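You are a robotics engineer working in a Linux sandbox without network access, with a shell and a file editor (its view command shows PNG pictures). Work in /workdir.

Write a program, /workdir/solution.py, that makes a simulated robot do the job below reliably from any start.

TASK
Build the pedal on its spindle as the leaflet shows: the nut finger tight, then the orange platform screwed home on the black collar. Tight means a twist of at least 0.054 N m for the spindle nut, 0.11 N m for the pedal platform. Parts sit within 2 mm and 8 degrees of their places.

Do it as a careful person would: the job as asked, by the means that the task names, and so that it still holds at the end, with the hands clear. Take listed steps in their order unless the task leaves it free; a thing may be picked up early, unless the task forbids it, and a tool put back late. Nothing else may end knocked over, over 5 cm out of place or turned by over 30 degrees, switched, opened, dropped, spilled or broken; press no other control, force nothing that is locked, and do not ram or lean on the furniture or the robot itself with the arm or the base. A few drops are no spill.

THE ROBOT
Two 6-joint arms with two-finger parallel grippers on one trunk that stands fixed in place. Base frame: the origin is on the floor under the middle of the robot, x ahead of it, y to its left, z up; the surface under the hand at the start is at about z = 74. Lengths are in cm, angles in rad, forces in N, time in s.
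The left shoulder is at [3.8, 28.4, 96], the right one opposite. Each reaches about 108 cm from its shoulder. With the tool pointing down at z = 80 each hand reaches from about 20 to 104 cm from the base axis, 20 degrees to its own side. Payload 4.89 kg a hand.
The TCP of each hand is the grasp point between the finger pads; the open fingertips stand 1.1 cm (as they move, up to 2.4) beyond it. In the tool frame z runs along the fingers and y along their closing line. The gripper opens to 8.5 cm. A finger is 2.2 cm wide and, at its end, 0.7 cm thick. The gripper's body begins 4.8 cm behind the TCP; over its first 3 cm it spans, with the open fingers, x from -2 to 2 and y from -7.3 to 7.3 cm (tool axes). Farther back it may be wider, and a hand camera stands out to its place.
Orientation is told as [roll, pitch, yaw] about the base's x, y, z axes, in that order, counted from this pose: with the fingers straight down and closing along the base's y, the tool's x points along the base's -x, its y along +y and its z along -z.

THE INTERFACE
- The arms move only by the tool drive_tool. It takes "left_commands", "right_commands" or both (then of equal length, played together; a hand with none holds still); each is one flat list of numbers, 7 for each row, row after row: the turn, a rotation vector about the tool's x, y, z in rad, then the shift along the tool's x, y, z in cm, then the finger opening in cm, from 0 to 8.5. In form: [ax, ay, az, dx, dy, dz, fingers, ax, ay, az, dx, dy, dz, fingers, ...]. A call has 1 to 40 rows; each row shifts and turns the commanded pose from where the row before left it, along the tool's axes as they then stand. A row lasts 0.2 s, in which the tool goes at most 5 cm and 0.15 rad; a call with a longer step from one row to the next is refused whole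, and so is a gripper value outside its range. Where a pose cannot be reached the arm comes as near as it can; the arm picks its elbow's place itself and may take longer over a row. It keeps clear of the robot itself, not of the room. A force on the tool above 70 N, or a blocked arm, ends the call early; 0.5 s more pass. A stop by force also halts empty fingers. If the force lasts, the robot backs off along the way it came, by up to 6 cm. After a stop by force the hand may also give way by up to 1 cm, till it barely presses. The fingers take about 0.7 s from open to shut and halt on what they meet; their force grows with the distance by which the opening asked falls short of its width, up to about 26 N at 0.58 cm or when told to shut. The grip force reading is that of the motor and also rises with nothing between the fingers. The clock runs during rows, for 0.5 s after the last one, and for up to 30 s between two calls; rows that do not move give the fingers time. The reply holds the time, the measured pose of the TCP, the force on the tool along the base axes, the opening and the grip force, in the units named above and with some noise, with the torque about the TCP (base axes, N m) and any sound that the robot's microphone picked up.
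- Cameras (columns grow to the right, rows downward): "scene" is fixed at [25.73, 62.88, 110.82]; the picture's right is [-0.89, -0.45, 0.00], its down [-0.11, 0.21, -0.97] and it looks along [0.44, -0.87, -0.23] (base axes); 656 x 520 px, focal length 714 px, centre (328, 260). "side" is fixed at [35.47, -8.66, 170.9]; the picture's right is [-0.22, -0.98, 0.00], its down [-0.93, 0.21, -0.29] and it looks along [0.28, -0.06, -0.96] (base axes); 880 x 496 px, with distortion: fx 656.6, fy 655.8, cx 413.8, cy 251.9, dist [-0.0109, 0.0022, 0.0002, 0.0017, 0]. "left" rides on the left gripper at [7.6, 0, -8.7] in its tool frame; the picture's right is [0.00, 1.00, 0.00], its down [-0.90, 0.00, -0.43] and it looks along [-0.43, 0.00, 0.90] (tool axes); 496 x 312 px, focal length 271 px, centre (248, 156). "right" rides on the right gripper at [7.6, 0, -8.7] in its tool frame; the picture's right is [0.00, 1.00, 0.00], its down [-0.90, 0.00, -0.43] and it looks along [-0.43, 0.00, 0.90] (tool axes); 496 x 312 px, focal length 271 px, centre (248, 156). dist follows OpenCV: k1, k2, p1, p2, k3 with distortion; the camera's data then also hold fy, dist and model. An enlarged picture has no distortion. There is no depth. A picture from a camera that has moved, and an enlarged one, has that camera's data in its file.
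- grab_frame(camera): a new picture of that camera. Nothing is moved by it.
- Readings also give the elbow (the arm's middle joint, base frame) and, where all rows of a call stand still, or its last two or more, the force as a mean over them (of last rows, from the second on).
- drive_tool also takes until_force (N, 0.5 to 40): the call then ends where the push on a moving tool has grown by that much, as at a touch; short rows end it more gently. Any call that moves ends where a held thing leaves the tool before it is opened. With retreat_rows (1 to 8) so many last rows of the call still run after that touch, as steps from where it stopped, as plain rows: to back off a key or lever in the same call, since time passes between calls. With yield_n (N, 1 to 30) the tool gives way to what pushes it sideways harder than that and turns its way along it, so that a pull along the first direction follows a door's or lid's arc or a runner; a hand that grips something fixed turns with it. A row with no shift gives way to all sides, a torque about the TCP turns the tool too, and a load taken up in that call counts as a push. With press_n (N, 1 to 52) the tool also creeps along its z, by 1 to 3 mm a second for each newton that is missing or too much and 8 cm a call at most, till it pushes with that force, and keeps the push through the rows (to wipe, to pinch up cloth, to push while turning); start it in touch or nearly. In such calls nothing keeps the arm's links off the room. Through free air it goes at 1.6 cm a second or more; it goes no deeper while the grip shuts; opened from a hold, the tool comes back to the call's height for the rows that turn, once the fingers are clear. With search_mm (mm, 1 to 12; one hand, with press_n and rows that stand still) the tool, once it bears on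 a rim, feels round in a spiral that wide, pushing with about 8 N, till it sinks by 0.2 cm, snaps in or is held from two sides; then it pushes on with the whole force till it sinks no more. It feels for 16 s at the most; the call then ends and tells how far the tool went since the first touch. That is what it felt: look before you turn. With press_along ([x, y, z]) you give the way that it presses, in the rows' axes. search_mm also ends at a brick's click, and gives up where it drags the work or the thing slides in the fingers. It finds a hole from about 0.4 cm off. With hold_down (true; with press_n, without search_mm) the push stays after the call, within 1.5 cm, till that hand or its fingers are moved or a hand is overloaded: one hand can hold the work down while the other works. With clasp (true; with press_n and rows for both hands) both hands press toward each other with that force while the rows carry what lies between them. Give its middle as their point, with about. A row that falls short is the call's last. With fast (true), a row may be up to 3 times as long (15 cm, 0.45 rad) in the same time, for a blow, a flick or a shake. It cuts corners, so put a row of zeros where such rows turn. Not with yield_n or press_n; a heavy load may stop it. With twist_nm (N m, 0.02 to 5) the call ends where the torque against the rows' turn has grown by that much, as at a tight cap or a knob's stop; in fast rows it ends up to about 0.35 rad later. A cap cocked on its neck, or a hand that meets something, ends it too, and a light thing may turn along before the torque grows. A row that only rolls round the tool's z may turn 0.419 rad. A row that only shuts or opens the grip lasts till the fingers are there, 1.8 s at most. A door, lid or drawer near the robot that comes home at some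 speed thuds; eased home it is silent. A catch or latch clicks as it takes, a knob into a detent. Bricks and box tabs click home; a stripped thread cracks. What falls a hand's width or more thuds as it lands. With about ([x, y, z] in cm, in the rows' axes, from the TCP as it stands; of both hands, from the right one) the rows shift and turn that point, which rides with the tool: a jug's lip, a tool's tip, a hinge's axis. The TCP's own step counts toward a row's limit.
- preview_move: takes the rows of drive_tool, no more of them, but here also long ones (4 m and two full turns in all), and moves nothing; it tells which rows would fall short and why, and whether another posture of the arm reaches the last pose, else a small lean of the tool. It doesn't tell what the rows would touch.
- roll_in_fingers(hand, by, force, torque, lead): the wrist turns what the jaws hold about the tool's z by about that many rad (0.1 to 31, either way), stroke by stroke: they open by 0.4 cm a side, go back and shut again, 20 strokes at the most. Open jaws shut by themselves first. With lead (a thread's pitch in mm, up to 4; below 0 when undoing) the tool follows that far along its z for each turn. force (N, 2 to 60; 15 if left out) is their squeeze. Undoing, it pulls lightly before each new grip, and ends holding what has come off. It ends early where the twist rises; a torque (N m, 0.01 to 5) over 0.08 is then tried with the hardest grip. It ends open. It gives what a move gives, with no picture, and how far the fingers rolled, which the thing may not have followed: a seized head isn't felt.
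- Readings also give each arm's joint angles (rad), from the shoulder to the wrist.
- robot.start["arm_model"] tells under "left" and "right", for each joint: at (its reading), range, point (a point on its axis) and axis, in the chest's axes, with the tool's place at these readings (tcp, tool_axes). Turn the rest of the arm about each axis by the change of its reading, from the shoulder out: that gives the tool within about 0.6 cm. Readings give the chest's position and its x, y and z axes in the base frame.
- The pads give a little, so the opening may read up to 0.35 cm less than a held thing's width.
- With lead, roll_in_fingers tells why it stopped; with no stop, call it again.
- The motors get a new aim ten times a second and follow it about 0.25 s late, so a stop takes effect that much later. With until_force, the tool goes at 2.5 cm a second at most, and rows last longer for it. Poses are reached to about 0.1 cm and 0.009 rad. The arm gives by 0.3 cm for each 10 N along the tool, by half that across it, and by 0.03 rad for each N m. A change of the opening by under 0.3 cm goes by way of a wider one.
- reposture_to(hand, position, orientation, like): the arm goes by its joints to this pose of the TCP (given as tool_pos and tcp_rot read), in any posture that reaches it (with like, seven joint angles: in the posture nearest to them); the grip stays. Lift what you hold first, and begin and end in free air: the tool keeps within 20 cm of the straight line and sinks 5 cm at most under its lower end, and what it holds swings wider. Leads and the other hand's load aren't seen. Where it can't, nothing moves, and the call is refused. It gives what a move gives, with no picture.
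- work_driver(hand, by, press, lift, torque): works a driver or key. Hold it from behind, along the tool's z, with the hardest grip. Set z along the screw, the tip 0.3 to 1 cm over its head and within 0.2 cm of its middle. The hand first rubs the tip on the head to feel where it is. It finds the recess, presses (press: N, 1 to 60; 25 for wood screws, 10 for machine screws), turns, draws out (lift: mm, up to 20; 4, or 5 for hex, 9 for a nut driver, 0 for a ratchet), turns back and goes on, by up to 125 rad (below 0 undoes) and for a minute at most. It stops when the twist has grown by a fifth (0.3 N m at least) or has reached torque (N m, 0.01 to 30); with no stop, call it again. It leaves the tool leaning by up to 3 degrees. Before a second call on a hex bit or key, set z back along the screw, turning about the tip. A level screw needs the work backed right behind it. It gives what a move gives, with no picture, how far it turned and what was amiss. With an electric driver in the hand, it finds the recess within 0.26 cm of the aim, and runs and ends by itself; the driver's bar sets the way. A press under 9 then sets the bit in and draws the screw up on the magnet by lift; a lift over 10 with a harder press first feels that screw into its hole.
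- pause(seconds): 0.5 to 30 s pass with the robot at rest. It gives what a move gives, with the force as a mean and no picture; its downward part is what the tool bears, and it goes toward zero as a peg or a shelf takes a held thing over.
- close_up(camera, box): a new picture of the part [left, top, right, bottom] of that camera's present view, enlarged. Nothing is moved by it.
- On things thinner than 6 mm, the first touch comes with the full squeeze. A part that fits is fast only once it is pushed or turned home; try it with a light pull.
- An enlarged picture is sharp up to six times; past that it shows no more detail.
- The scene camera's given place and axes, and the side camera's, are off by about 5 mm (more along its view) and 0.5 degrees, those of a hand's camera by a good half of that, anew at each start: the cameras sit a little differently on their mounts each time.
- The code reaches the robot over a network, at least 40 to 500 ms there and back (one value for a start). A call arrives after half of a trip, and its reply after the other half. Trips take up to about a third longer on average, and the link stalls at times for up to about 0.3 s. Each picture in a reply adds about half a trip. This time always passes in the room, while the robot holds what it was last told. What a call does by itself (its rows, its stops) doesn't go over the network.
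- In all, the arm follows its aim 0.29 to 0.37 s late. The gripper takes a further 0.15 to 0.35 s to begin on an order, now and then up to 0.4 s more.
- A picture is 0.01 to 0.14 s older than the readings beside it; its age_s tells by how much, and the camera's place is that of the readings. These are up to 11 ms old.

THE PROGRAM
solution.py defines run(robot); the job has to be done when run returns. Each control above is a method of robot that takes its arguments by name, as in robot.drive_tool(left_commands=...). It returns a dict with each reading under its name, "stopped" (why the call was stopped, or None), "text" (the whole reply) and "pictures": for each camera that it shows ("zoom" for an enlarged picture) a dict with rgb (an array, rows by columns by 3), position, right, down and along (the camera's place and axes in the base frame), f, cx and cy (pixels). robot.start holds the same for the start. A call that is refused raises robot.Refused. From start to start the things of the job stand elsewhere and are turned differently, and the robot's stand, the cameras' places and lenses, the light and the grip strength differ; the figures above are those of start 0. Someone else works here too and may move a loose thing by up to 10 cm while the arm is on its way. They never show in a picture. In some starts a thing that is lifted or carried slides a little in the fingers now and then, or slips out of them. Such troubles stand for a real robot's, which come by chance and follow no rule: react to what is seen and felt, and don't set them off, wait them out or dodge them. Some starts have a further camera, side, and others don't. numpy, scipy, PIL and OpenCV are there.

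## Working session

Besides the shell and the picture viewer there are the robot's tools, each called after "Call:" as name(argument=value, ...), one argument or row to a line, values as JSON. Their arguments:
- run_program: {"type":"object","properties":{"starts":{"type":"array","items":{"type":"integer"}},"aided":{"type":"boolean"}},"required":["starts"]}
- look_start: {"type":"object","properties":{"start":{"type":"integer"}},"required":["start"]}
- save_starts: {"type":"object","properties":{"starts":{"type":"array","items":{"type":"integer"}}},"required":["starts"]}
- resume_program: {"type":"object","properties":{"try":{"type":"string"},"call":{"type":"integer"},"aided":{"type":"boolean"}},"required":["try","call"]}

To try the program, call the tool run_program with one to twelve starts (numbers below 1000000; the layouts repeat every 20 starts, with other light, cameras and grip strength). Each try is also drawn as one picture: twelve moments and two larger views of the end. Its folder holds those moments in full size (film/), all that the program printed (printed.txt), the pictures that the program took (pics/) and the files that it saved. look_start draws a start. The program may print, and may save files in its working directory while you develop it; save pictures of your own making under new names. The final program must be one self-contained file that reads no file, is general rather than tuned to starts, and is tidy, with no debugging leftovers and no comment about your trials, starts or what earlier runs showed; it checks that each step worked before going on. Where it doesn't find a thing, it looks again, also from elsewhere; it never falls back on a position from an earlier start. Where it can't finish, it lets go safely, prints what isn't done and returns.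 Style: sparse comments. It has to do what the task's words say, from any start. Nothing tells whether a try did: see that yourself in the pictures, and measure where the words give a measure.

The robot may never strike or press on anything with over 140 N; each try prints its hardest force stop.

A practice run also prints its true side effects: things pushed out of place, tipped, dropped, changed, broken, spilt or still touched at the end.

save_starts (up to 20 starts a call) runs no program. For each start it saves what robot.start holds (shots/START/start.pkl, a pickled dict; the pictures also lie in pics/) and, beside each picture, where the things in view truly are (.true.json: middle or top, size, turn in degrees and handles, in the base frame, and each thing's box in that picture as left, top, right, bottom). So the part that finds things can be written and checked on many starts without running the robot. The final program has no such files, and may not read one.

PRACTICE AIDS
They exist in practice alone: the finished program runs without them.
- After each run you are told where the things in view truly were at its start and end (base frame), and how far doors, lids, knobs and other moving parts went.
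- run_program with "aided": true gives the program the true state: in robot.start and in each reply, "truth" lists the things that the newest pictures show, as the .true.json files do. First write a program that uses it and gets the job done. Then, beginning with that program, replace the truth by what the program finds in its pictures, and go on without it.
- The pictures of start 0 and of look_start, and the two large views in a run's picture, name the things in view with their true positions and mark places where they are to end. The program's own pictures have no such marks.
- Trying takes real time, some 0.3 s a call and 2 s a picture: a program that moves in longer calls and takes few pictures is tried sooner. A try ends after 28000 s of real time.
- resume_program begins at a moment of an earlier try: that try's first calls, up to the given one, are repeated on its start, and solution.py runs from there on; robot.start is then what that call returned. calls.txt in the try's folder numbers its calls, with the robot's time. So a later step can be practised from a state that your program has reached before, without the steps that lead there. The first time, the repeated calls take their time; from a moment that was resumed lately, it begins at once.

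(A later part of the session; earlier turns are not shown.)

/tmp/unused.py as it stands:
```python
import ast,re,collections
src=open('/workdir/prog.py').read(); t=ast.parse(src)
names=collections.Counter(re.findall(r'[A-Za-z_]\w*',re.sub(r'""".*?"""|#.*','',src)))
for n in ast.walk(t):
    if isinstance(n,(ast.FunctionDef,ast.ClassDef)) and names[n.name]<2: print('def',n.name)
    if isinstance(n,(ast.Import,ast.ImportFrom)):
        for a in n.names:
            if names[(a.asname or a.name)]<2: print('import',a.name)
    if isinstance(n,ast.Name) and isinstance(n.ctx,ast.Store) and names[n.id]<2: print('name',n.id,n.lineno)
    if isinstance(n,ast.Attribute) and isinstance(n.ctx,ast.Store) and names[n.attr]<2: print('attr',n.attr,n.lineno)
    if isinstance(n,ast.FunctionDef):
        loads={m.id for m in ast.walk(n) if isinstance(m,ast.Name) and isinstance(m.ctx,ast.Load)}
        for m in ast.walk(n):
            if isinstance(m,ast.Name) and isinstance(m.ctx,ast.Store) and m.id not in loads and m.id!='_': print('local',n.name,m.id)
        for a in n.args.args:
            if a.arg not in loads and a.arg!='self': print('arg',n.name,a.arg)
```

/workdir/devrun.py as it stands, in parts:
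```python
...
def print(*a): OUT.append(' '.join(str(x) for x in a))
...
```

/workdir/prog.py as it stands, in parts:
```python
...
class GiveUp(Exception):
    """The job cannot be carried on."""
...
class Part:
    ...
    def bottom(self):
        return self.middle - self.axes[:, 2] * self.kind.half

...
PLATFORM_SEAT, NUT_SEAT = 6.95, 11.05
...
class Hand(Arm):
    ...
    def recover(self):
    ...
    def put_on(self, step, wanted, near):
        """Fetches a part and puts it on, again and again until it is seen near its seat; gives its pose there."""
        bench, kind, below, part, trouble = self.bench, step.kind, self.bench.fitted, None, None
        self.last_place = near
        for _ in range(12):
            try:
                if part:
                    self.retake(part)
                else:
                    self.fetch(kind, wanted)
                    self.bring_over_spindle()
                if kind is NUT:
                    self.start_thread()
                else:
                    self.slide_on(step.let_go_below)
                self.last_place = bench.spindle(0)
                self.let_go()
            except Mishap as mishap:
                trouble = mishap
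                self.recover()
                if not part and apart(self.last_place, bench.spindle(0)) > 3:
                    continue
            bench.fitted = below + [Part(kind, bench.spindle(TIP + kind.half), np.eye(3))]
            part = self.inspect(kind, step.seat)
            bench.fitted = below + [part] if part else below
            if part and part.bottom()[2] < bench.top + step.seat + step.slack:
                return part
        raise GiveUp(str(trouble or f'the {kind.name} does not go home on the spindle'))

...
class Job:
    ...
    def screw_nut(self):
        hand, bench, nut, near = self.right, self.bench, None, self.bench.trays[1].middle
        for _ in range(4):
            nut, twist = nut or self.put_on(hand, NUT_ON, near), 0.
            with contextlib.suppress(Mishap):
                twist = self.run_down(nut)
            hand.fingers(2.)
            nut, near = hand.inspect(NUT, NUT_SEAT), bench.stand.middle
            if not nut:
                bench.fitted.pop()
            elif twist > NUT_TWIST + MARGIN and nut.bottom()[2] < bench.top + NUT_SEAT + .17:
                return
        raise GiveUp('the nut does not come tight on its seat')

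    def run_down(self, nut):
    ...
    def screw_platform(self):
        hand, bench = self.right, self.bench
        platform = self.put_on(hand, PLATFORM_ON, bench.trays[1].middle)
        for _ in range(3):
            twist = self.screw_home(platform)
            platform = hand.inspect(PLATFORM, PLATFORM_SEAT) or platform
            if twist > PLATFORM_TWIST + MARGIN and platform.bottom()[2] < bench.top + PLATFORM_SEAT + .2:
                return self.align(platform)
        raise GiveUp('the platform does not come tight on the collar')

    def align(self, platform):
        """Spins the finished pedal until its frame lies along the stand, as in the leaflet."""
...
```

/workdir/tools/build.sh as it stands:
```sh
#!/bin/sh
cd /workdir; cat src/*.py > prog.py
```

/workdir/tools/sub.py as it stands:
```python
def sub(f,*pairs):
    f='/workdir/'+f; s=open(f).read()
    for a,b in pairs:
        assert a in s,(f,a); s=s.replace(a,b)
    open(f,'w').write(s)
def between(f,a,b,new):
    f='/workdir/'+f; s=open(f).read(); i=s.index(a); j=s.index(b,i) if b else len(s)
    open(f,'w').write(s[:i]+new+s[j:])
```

Call:
run_program(
  starts=[100,101,102,103,104,105,106,107,108,109,110,111],
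)

```text
start 100: the program ran to its end; ended at 1062 s after 574 calls; force stops 0; side effects: none; picture: runs/039_start100/film.png
truly, at the start (base frame, cm): spindle seal middle [63.2, 6.5, 76.2], turned -90.0 degrees; lock collar middle [72.9, 1.5, 76.9], turned -95.0 degrees; pedal bearing middle [66.9, 1.0, 75.0], turned -82.0 degrees; pedal bearing middle [73.0, 5.1, 75.0], turned -80.0 degrees; bearing sleeve middle [68.2, 4.0, 77.1], turned -90.0 degrees; spindle nut middle [64.7, -29.1, 75.1], turned -90.0 degrees; pedal platform middle [72.7, -29.0, 81.0], turned -90.0 degrees; yellow plug middle [57.7, -48.6, 74.6], turned 0.0 degrees
truly, at the end (base frame, cm): spindle seal middle [69.2, -12.0, 80.6], turned -103.0 degrees; lock collar middle [69.2, -12.0, 81.7], turned 169.0 degrees; pedal bearing middle [69.2, -12.0, 82.9], turned -114.0 degrees; pedal bearing middle [69.2, -12.0, 85.6], turned 12.0 degrees; bearing sleeve middle [69.2, -12.0, 84.2], turned -91.0 degrees; spindle nut middle [69.2, -12.0, 86.2], turned 85.0 degrees; pedal platform middle [69.2, -12.0, 86.8], turned -90.0 degrees; yellow plug middle [57.7, -48.6, 74.6], turned 0.0 degrees; red plug middle [64.1, -48.6, 74.6], turned 0.0 degrees; white plug middle [60.9, -55.0, 74.6], turned 0.0 degrees; blue plug middle [67.3, -55.0, 74.6], turned 0.0 degrees

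start 101: the program ran to its end; ended at 977 s after 593 calls; force stops 0; side effects: none; picture: runs/039_start101/film.png
truly, at the start (base frame, cm): spindle seal middle [58.2, 16.5, 76.2], turned -90.0 degrees; lock collar middle [68.0, 11.5, 76.9], turned -91.0 degrees; pedal bearing middle [59.5, 12.1, 75.0], turned -84.0 degrees; pedal bearing middle [66.9, 15.8, 75.0], turned -85.0 degrees; bearing sleeve middle [63.2, 14.0, 77.1], turned -90.0 degrees; spindle nut middle [60.6, -20.1, 75.1], turned -69.0 degrees; pedal platform middle [67.7, -19.0, 81.0], turned -90.0 degrees; red plug middle [59.1, -38.6, 74.6], turned 0.0 degrees; yellow plug middle [52.7, -38.6, 74.6], turned 0.0 degrees; blue plug middle [62.3, -45.0, 74.6], turned 0.0 degrees; white plug middle [55.9, -45.0, 74.6], turned 0.0 degrees; leaflet middle [84.2, -4.2, 87.3], turned -85.0 degrees
truly, at the end (base frame, cm): spindle seal middle [64.2, -2.0, 80.6], turned -61.0 degrees; lock collar middle [64.2, -2.0, 81.7], turned -6.0 degrees; pedal bearing middle [64.2, -2.0, 82.9], turned -104.0 degrees; pedal bearing middle [64.2, -2.0, 85.6], turned -116.0 degrees; bearing sleeve middle [64.2, -2.0, 84.3], turned -90.0 degrees; spindle nut middle [64.2, -2.0, 86.2], turned 70.0 degrees; pedal platform middle [64.2, -2.0, 86.8], turned -90.0 degrees; yellow plug middle [52.7, -38.6, 74.6], turned 0.0 degrees; red plug middle [59.1, -38.6, 74.6], turned 0.0 degrees; white plug middle [55.9, -45.0, 74.6], turned 0.0 degrees; blue plug middle [62.3, -45.0, 74.6], turned 0.0 degrees

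start 102: the program ran to its end; ended at 1244 s after 661 calls; force stops 0; side effects: none; picture: runs/039_start102/film.png
truly, at the start (base frame, cm): spindle seal middle [58.2, 6.5, 76.2], turned -90.0 degrees; lock collar middle [68.0, 1.5, 76.9], turned -90.0 degrees; pedal bearing middle [59.4, 2.3, 75.0], turned -90.0 degrees; pedal bearing middle [68.0, 6.5, 76.2], turned -87.0 degrees; bearing sleeve middle [63.2, 4.0, 77.1], turned -90.0 degrees; spindle nut middle [60.6, -25.6, 75.1], turned -66.0 degrees; pedal platform middle [67.7, -29.0, 81.0], turned -90.0 degrees; leaflet middle [88.5, -19.7, 87.3], turned -90.0 degrees; red plug middle [59.1, -48.6, 74.6], turned 0.0 degrees; yellow plug middle [52.7, -48.6, 74.6], turned 0.0 degrees; blue plug middle [62.3, -55.0, 74.6], turned 0.0 degrees; white plug middle [55.9, -55.0, 74.6], turned 0.0 degrees
truly, at the end (base frame, cm): spindle seal middle [64.2, -12.0, 80.6], turned -102.0 degrees; lock collar middle [64.2, -12.0, 81.7], turned 180.0 degrees; pedal bearing middle [64.2, -12.0, 82.9], turned -122.0 degrees; pedal bearing middle [64.2, -12.0, 85.6], turned -78.0 degrees; bearing sleeve middle [64.2, -12.0, 84.2], turned -90.0 degrees; spindle nut middle [64.2, -12.0, 86.2], turned 88.0 degrees; pedal platform middle [64.2, -12.0, 86.8], turned 90.0 degrees; yellow plug middle [52.7, -48.6, 74.6], turned 0.0 degrees; red plug middle [59.1, -48.6, 74.6], turned 0.0 degrees; white plug middle [55.9, -55.0, 74.6], turned 0.0 degrees; blue plug middle [62.3, -55.0, 74.6], turned 0.0 degrees

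start 103: the program ran to its end; ended at 1397 s after 670 calls; force stops 0; side effects: none; picture: runs/039_start103/film.png
truly, at the start (base frame, cm): spindle seal middle [58.2, 16.5, 76.2], turned -90.0 degrees; lock collar middle [68.0, 11.5, 76.9], turned -90.0 degrees; pedal bearing middle [59.5, 12.0, 75.0], turned -87.0 degrees; pedal bearing middle [62.4, 16.9, 75.0], turned -92.0 degrees; bearing sleeve middle [63.2, 14.0, 77.1], turned -90.0 degrees; spindle nut middle [62.8, -18.1, 75.1], turned -75.0 degrees; pedal platform middle [67.7, -19.0, 81.0], turned -90.0 degrees; leaflet middle [87.5, -6.1, 87.3], turned -87.0 degrees; red plug middle [59.1, -38.6, 74.6], turned 0.0 degrees; yellow plug middle [52.7, -38.6, 74.6], turned 0.0 degrees; blue plug middle [62.3, -45.0, 74.6], turned 0.0 degrees; white plug middle [55.9, -45.0, 74.6], turned 0.0 degrees
truly, at the end (base frame, cm): spindle seal middle [64.2, -2.0, 80.6], turned -38.0 degrees; lock collar middle [64.2, -2.0, 81.7], turned 179.0 degrees; pedal bearing middle [64.2, -2.0, 82.9], turned -107.0 degrees; pedal bearing middle [64.2, -2.0, 85.6], turned -33.0 degrees; bearing sleeve middle [64.2, -2.0, 84.2], turned -88.0 degrees; spindle nut middle [64.2, -2.0, 86.2], turned 88.0 degrees; pedal platform middle [64.2, -2.0, 86.8], turned 90.0 degrees; yellow plug middle [52.7, -38.6, 74.6], turned 0.0 degrees; red plug middle [59.1, -38.6, 74.6], turned 0.0 degrees; white plug middle [55.9, -45.0, 74.6], turned 0.0 degrees; blue plug middle [62.3, -45.0, 74.6], turned 0.0 degrees

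start 104: the program ran to its end; ended at 1199 s after 633 calls; force stops 0; side effects: none; picture: runs/039_start104/film.png
truly, at the start (base frame, cm): spindle seal middle [58.2, 16.5, 76.2], turned -90.0 degrees; lock collar middle [68.0, 11.5, 76.9], turned -90.0 degrees; pedal bearing middle [59.5, 11.6, 75.0], turned -80.0 degrees; pedal bearing middle [68.0, 16.5, 76.2], turned -90.0 degrees; bearing sleeve middle [63.2, 14.0, 77.1], turned -90.0 degrees; spindle nut middle [62.7, -16.8, 75.1], turned -98.0 degrees; pedal platform middle [67.7, -19.0, 81.0], turned -90.0 degrees; yellow plug middle [52.7, -38.6, 74.6], turned 0.0 degrees; red plug middle [59.1, -38.6, 74.6], turned 0.0 degrees
truly, at the end (base frame, cm): spindle seal middle [64.2, -2.0, 80.6], turned -105.0 degrees; lock collar middle [64.2, -2.0, 81.7], turned 169.0 degrees; pedal bearing middle [64.2, -2.0, 82.9], turned -77.0 degrees; pedal bearing middle [64.2, -2.0, 85.6], turned -77.0 degrees; bearing sleeve middle [64.2, -2.0, 84.2], turned -77.0 degrees; spindle nut middle [64.2, -2.0, 86.2], turned 85.0 degrees; pedal platform middle [64.2, -2.0, 86.8], turned 90.0 degrees; yellow plug middle [52.7, -38.6, 74.6], turned 0.0 degrees; red plug middle [59.1, -38.6, 74.6], turned 0.0 degrees; white plug middle [55.9, -45.0, 74.6], turned 0.0 degrees; blue plug middle [62.3, -45.0, 74.6], turned 0.0 degrees

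start 105: the program ran to its end; ended at 1457 s after 809 calls; force stops 0; side effects: none; picture: runs/039_start105/film.png
truly, at the start (base frame, cm): spindle seal middle [58.2, 21.5, 76.2], turned -90.0 degrees; lock collar middle [68.0, 16.5, 76.9], turned -90.0 degrees; pedal bearing middle [58.8, 17.9, 75.0], turned -94.0 degrees; pedal bearing middle [68.0, 21.5, 76.2], turned -90.0 degrees; bearing sleeve middle [63.2, 19.0, 77.1], turned -90.0 degrees; spindle nut middle [58.7, -11.9, 75.1], turned -102.0 degrees; pedal platform middle [67.7, -14.0, 81.0], turned -90.0 degrees; yellow plug middle [52.7, -33.6, 74.6], turned 0.0 degrees; red plug middle [59.1, -33.6, 74.6], turned 0.0 degrees; white plug middle [55.9, -40.0, 74.6], turned 0.0 degrees
truly, at the end (base frame, cm): spindle seal middle [64.2, 3.0, 80.6], turned -40.0 degrees; lock collar middle [64.2, 3.0, 81.7], turned -77.0 degrees; pedal bearing middle [64.2, 3.0, 82.9], turned -156.0 degrees; pedal bearing middle [64.2, 3.0, 85.6], turned -75.0 degrees; bearing sleeve middle [64.2, 3.0, 84.2], turned -75.0 degrees; spindle nut middle [64.2, 3.0, 86.2], turned 25.0 degrees; pedal platform middle [64.2, 3.0, 86.8], turned 89.0 degrees; yellow plug middle [52.7, -33.6, 74.6], turned 0.0 degrees; red plug middle [59.1, -33.6, 74.6], turned 0.0 degrees; white plug middle [55.9, -40.0, 74.6], turned 0.0 degrees; blue plug middle [62.3, -40.0, 74.6], turned 0.0 degrees

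start 106: the program ran to its end; ended at 1238 s after 580 calls; force stops 0; side effects: none; picture: runs/039_start106/film.png
truly, at the start (base frame, cm): spindle seal middle [58.2, 16.5, 76.2], turned -90.0 degrees; lock collar middle [68.0, 11.5, 76.9], turned -90.0 degrees; pedal bearing middle [57.4, 12.8, 75.0], turned -91.0 degrees; pedal bearing middle [66.6, 16.0, 75.0], turned -89.0 degrees; bearing sleeve middle [63.2, 14.0, 77.1], turned -90.0 degrees; spindle nut middle [59.7, -20.4, 75.1], turned -99.0 degrees; pedal platform middle [67.7, -19.0, 81.0], turned -90.0 degrees; leaflet middle [87.2, -7.9, 87.3], turned -93.0 degrees; red plug middle [59.1, -38.6, 74.6], turned 0.0 degrees; yellow plug middle [52.7, -38.6, 74.6], turned 0.0 degrees; blue plug middle [62.3, -45.0, 74.6], turned 0.0 degrees; white plug middle [55.9, -45.0, 74.6], turned 0.0 degrees
truly, at the end (base frame, cm): spindle seal middle [64.2, -2.0, 80.6], turned -86.0 degrees; lock collar middle [64.2, -2.0, 81.7], turned -5.0 degrees; pedal bearing middle [64.2, -2.0, 82.9], turned -91.0 degrees; pedal bearing middle [64.2, -2.0, 85.6], turned -100.0 degrees; bearing sleeve middle [64.2, -2.0, 84.3], turned -91.0 degrees; spindle nut middle [64.2, -2.0, 86.2], turned 84.0 degrees; pedal platform middle [64.2, -2.0, 86.8], turned -90.0 degrees; yellow plug middle [52.7, -38.6, 74.6], turned 0.0 degrees; red plug middle [59.1, -38.6, 74.6], turned 0.0 degrees; white plug middle [55.9, -45.0, 74.6], turned 0.0 degrees; blue plug middle [62.3, -45.0, 74.6], turned 0.0 degrees

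start 107: the program ran to its end; ended at 1129 s after 602 calls; force stops 0; side effects: none; picture: runs/039_start107/film.png
truly, at the start (base frame, cm): spindle seal middle [58.2, 11.5, 76.2], turned -90.0 degrees; lock collar middle [68.0, 6.5, 76.9], turned -90.0 degrees; pedal bearing middle [58.2, 6.5, 76.2], turned -90.0 degrees; pedal bearing middle [68.1, 10.4, 75.0], turned -88.0 degrees; bearing sleeve middle [63.2, 9.0, 77.1], turned -90.0 degrees; spindle nut middle [61.9, -24.8, 75.1], turned -82.0 degrees; pedal platform middle [67.7, -24.0, 81.0], turned -90.0 degrees; red plug middle [59.1, -43.6, 74.6], turned 0.0 degrees; leaflet middle [86.5, -0.5, 87.3], turned -90.0 degrees; yellow plug middle [52.7, -43.6, 74.6], turned 0.0 degrees; blue plug middle [62.3, -50.0, 74.6], turned 0.0 degrees; white plug middle [55.9, -50.0, 74.6], turned 0.0 degrees
truly, at the end (base frame, cm): spindle seal middle [64.2, -7.0, 80.6], turned -94.0 degrees; lock collar middle [64.2, -7.0, 81.7], turned 168.0 degrees; pedal bearing middle [64.2, -7.0, 82.9], turned -125.0 degrees; pedal bearing middle [64.2, -7.0, 85.6], turned -44.0 degrees; bearing sleeve middle [64.2, -7.0, 84.3], turned -125.0 degrees; spindle nut middle [64.2, -7.0, 86.2], turned 87.0 degrees; pedal platform middle [64.2, -7.0, 86.8], turned 90.0 degrees; yellow plug middle [52.7, -43.6, 74.6], turned 0.0 degrees; red plug middle [59.1, -43.6, 74.6], turned 0.0 degrees; white plug middle [55.9, -50.0, 74.6], turned 0.0 degrees; blue plug middle [62.3, -50.0, 74.6], turned 0.0 degrees

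start 108: the program ran to its end; ended at 1056 s after 614 calls; force stops 0; side effects: none; picture: runs/039_start108/film.png
truly, at the start (base frame, cm): spindle seal middle [58.2, 21.5, 76.2], turned -90.0 degrees; lock collar middle [68.0, 16.5, 76.9], turned -90.0 degrees; pedal bearing middle [58.8, 17.6, 75.0], turned -93.0 degrees; pedal bearing middle [66.3, 21.1, 75.0], turned -77.0 degrees; bearing sleeve middle [63.2, 19.0, 77.1], turned -90.0 degrees; spindle nut middle [60.1, -12.5, 75.1], turned -102.0 degrees; pedal platform middle [67.7, -14.0, 81.0], turned -90.0 degrees; yellow plug middle [52.7, -33.6, 74.6], turned 0.0 degrees; red plug middle [59.1, -33.6, 74.6], turned 0.0 degrees
truly, at the end (base frame, cm): spindle seal middle [64.2, 3.0, 80.6], turned -97.0 degrees; lock collar middle [64.2, 3.0, 81.7], turned -178.0 degrees; pedal bearing middle [64.2, 3.0, 82.9], turned -154.0 degrees; pedal bearing middle [64.2, 3.0, 85.6], turned -55.0 degrees; bearing sleeve middle [64.2, 3.0, 84.3], turned -89.0 degrees; spindle nut middle [64.2, 3.0, 86.2], turned 87.0 degrees; pedal platform middle [64.2, 3.0, 86.8], turned -90.0 degrees; yellow plug middle [52.7, -33.6, 74.6], turned 0.0 degrees; red plug middle [59.1, -33.6, 74.6], turned 0.0 degrees; white plug middle [55.9, -40.0, 74.6], turned 0.0 degrees; blue plug middle [62.3, -40.0, 74.6], turned 0.0 degrees

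start 109: the program ran to its end; ended at 1152 s after 591 calls; force stops 0; side effects: none; picture: runs/039_start109/film.png
truly, at the start (base frame, cm): spindle seal middle [58.2, 6.5, 76.2], turned -90.0 degrees; lock collar middle [68.0, 1.5, 76.9], turned -90.0 degrees; pedal bearing middle [59.3, 2.4, 75.0], turned -96.0 degrees; pedal bearing middle [67.3, 5.6, 75.0], turned -89.0 degrees; bearing sleeve middle [63.2, 4.0, 77.1], turned -90.0 degrees; spindle nut middle [59.3, -27.4, 75.1], turned -69.0 degrees; pedal platform middle [67.7, -29.0, 81.0], turned -90.0 degrees; leaflet middle [83.5, -12.6, 87.3], turned -89.0 degrees
truly, at the end (base frame, cm): spindle seal middle [64.2, -12.0, 80.6], turned -85.0 degrees; lock collar middle [64.2, -12.0, 81.7], turned -5.0 degrees; pedal bearing middle [64.2, -12.0, 82.9], turned -121.0 degrees; pedal bearing middle [64.2, -12.0, 85.6], turned -31.0 degrees; bearing sleeve middle [64.2, -12.0, 84.3], turned -76.0 degrees; spindle nut middle [64.2, -12.0, 86.2], turned 144.0 degrees; pedal platform middle [64.2, -12.0, 86.8], turned -90.0 degrees; yellow plug middle [52.7, -48.6, 74.6], turned 0.0 degrees; red plug middle [59.1, -48.6, 74.6], turned 0.0 degrees; white plug middle [55.9, -55.0, 74.6], turned 0.0 degrees; blue plug middle [62.3, -55.0, 74.6], turned 0.0 degrees

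start 110: the program ran to its end; ended at 1003 s after 612 calls; force stops 0; side effects: none; picture: runs/039_start110/film.png
truly, at the start (base frame, cm): spindle seal middle [58.2, 16.5, 76.2], turned -90.0 degrees; lock collar middle [68.0, 11.5, 76.9], turned -90.0 degrees; pedal bearing middle [58.8, 12.8, 75.0], turned -92.0 degrees; pedal bearing middle [68.1, 15.3, 75.0], turned -81.0 degrees; bearing sleeve middle [63.2, 14.0, 77.1], turned -90.0 degrees; spindle nut middle [60.4, -18.1, 75.1], turned -92.0 degrees; pedal platform middle [67.7, -19.0, 81.0], turned -90.0 degrees; yellow plug middle [52.7, -38.6, 74.6], turned 0.0 degrees; red plug middle [59.1, -38.6, 74.6], turned 0.0 degrees; white plug middle [55.9, -45.0, 74.6], turned 0.0 degrees; blue plug middle [62.3, -45.0, 74.6], turned 0.0 degrees; leaflet middle [85.2, -10.3, 87.3], turned -94.0 degrees
truly, at the end (base frame, cm): spindle seal middle [64.2, -2.0, 80.6], turned -2.0 degrees; lock collar middle [64.2, -2.0, 81.7], turned -6.0 degrees; pedal bearing middle [64.2, -2.0, 82.9], turned -154.0 degrees; pedal bearing middle [64.2, -2.0, 85.6], turned 15.0 degrees; bearing sleeve middle [64.2, -2.0, 84.3], turned -75.0 degrees; spindle nut middle [64.2, -2.0, 86.2], turned 85.0 degrees; pedal platform middle [64.2, -2.0, 86.8], turned -90.0 degrees; yellow plug middle [52.7, -38.6, 74.6], turned 0.0 degrees; red plug middle [59.1, -38.6, 74.6], turned 0.0 degrees; white plug middle [55.9, -45.0, 74.6], turned 0.0 degrees; blue plug middle [62.3, -45.0, 74.6], turned 0.0 degrees

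start 111: the program ran to its end; ended at 1250 s after 641 calls; force stops 0; side effects: none; picture: runs/039_start111/film.png
truly, at the start (base frame, cm): spindle seal middle [63.2, 11.5, 76.2], turned -90.0 degrees; lock collar middle [71.6, 12.7, 75.9], turned -175.0 degrees; pedal bearing middle [63.1, 8.0, 75.0], turned -90.0 degrees; pedal bearing middle [68.4, 6.1, 75.0], turned -99.0 degrees; bearing sleeve middle [68.2, 9.0, 77.1], turned -90.0 degrees; spindle nut middle [67.7, -26.7, 75.1], turned -97.0 degrees; pedal platform middle [72.7, -24.0, 81.0], turned -90.0 degrees; yellow plug middle [57.7, -43.6, 74.6], turned 0.0 degrees; red plug middle [64.1, -43.6, 74.6], turned 0.0 degrees; white plug middle [60.9, -50.0, 74.6], turned 0.0 degrees; blue plug middle [67.3, -50.0, 74.6], turned 0.0 degrees
truly, at the end (base frame, cm): spindle seal middle [69.2, -7.0, 80.6], turned -87.0 degrees; lock collar middle [69.2, -7.0, 81.7], turned 48.0 degrees; pedal bearing middle [69.2, -7.0, 82.9], turned -3.0 degrees; pedal bearing middle [69.2, -7.0, 85.6], turned -54.0 degrees; bearing sleeve middle [69.2, -7.0, 84.2], turned -91.0 degrees; pedal platform middle [69.2, -7.0, 86.8], turned -90.0 degrees; yellow plug middle [57.7, -43.6, 74.6], turned 0.0 degrees; red plug middle [64.1, -43.6, 74.6], turned 0.0 degrees; white plug middle [60.9, -50.0, 74.6], turned 0.0 degrees; blue plug middle [67.3, -50.0, 74.6], turned 0.0 degrees
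```

```bash
cd /workdir; cmp prog.py solution.py && echo same; ls runs/039_start111 ; ls runs/039_start111/pics | wc -l; ls runs/039_start111/pics | tail -14; head -5 runs/039_start111/calls.txt | cut -c1-300; grep -c . runs/039_start111/calls.txt; cat runs/039_start*/printed.txt | head; grep -il "left the tool" runs/039_start*/calls.txt; sed -n 425,432p runs/039_start111/calls.txt | cut -c1-260
```

```text
same
calls.txt
film
film.png
pics
printed.txt
solution.py
228
521_zoom.json
521_zoom.png
539_zoom.json
539_zoom.png
541_zoom.json
541_zoom.png
675_zoom.json
675_zoom.png
677_zoom.json
677_zoom.png
690_zoom.json
690_zoom.png
692_zoom.json
692_zoom.png
1 0.2 s grab_frame
2 0.7 s grab_frame
3 2.1 s drive_tool
4 3.3 s drive_tool
5 5.2 s drive_tool
641
425 793.0 s drive_tool
426 794.1 s drive_tool
427 795.4 s pause
428 796.7 s pause
429 798.0 s pause
430 799.2 s pause
431 800.5 s drive_tool
432 801.8 s pause
```

View /workdir/runs/039_start111/film.png

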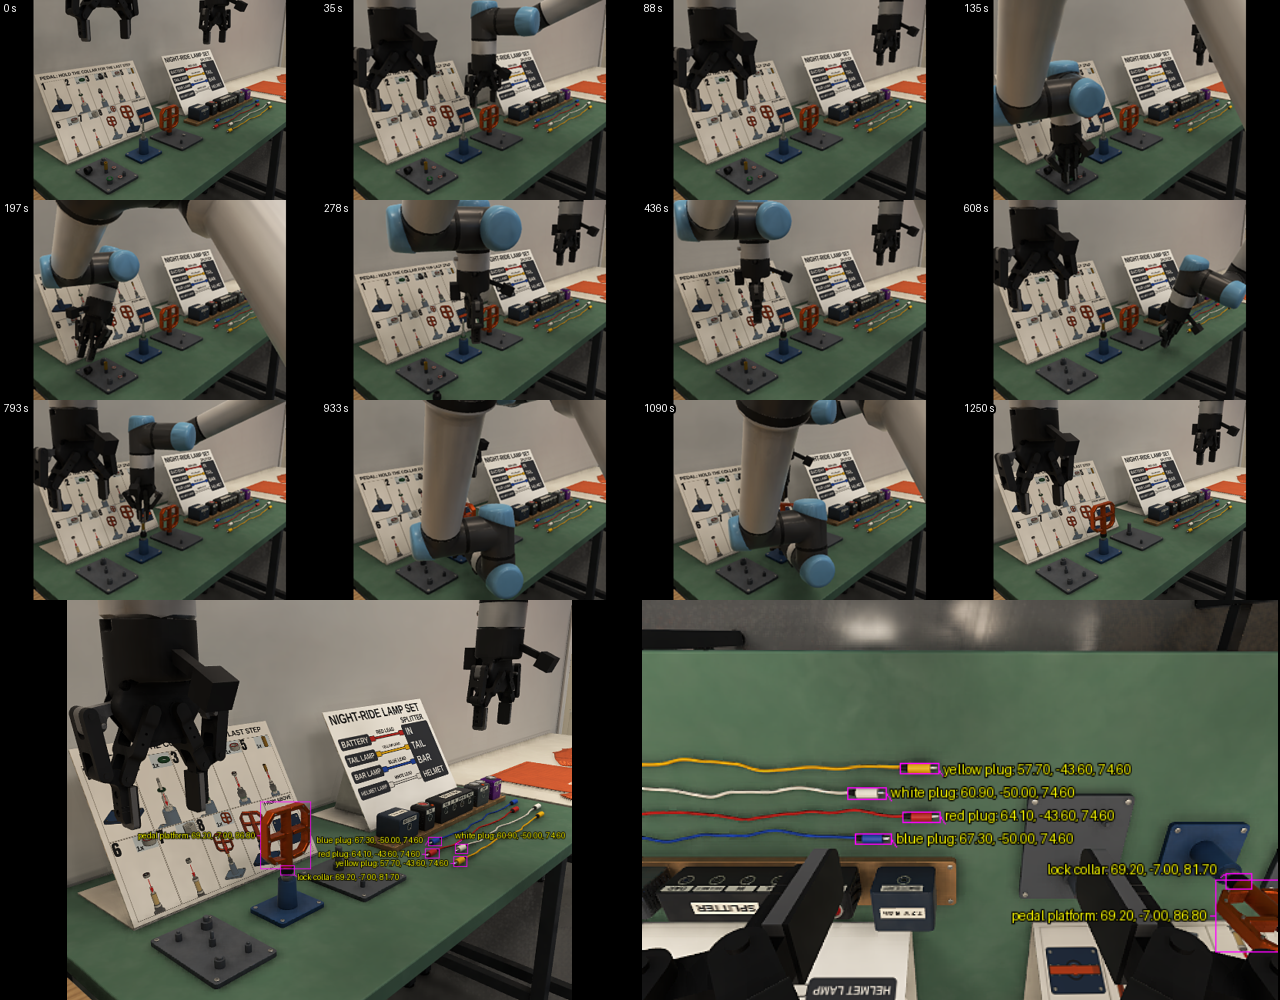

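```bash
cd /workdir; for d in runs/039_start*; do echo -n "$(basename $d):$(ls $d/pics/*.png | wc -l) "; done; echo; ls runs/039_start111/pics/*.png | tail -22 | xargs -n1 basename | tr '\n' ' '; python - <<'E'
import glob,cv2,numpy as np
f=sorted(glob.glob('/workdir/runs/039_start111/pics/*.png'))
pick=[f[-15],f[-14],f[-1]]
ims=[cv2.resize(cv2.imread(p),(496,312)) for p in pick]; print(pick)
cv2.imwrite('/workdir/view/a.png',np.hstack(ims))
E
```

```text
039_start100:93 039_start101:100 039_start102:107 039_start103:107 039_start104:100 039_start105:130 039_start106:100 039_start107:100 039_start108:101 039_start109:100 039_start110:100 039_start111:114 
391_zoom.png 396_zoom.png 398_zoom.png 401_zoom.png 404_zoom.png 425_zoom.png 427_zoom.png 497_zoom.png 499_zoom.png 504_right.png 506_right.png 509_right.png 514_zoom.png 516_zoom.png 518_zoom.png 521_zoom.png 539_zoom.png 541_zoom.png 675_zoom.png 677_zoom.png 690_zoom.png 692_zoom.png ['/workdir/runs/039_start111/pics/497_zoom.png', '/workdir/runs/039_start111/pics/499_zoom.png', '/workdir/runs/039_start111/pics/692_zoom.png']
```

View /workdir/view/a.png

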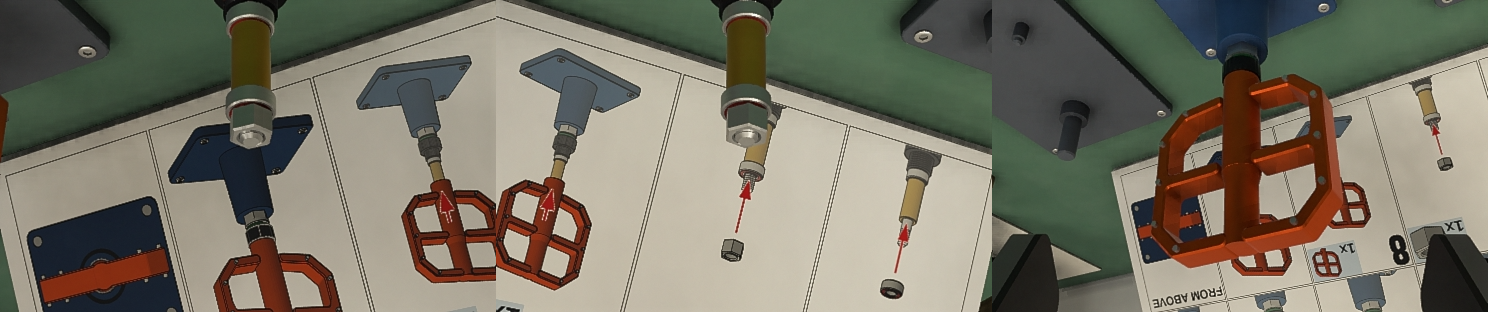

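```bash
cd /workdir; python - <<'E'
import sys; sys.path.insert(0,'tools')
from sub import *
sub('src/70_hand.py',("""            except Mishap as mishap:
                trouble = mishap
                self.recover()
""","""            except Mishap as mishap:
                print(f'Trying the {kind.name} again: {mishap}')
                self.recover()
"""),("""        bench, kind, below, part, trouble = self.bench, step.kind, self.bench.fitted, None, None
""","""        bench, kind, below, part = self.bench, step.kind, self.bench.fitted, None
"""),("raise GiveUp(str(trouble or f'the {kind.name} does not go home on the spindle'))","raise GiveUp(f'the {kind.name} could not be put on the spindle')"))
sub('src/80_job.py',("""nut.bottom()[2] < bench.top + NUT_SEAT + .17:
                return
""","""nut.bottom()[2] < bench.top + NUT_SEAT + .17:
                print(f'The nut is tight at {twist:.2f} N m.')
                return
"""),("""                return self.align(platform)
""","""                print(f'The platform is tight at {twist:.2f} N m.')
                return self.align(platform)
"""))
E
sh tools/build.sh; python /tmp/unused.py; awk 'length>120{print FILENAME": "FNR}' prog.py; python -c "import prog"; cp prog.py solution.py; cp prog.py keep/v4.py; grep -n "print(" solution.py
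```

```text
arg green light
arg brass light
arg crimson light
arg orange light
def run
1387:                print(f'Trying the {kind.name} again: {mishap}')
1502:                print(f'The nut is tight at {twist:.2f} N m.')
1611:                print(f'The platform is tight at {twist:.2f} N m.')
1652:        print(f'Not done: {", ".join(kind.name for kind in job.todo)} ({trouble}).')
```

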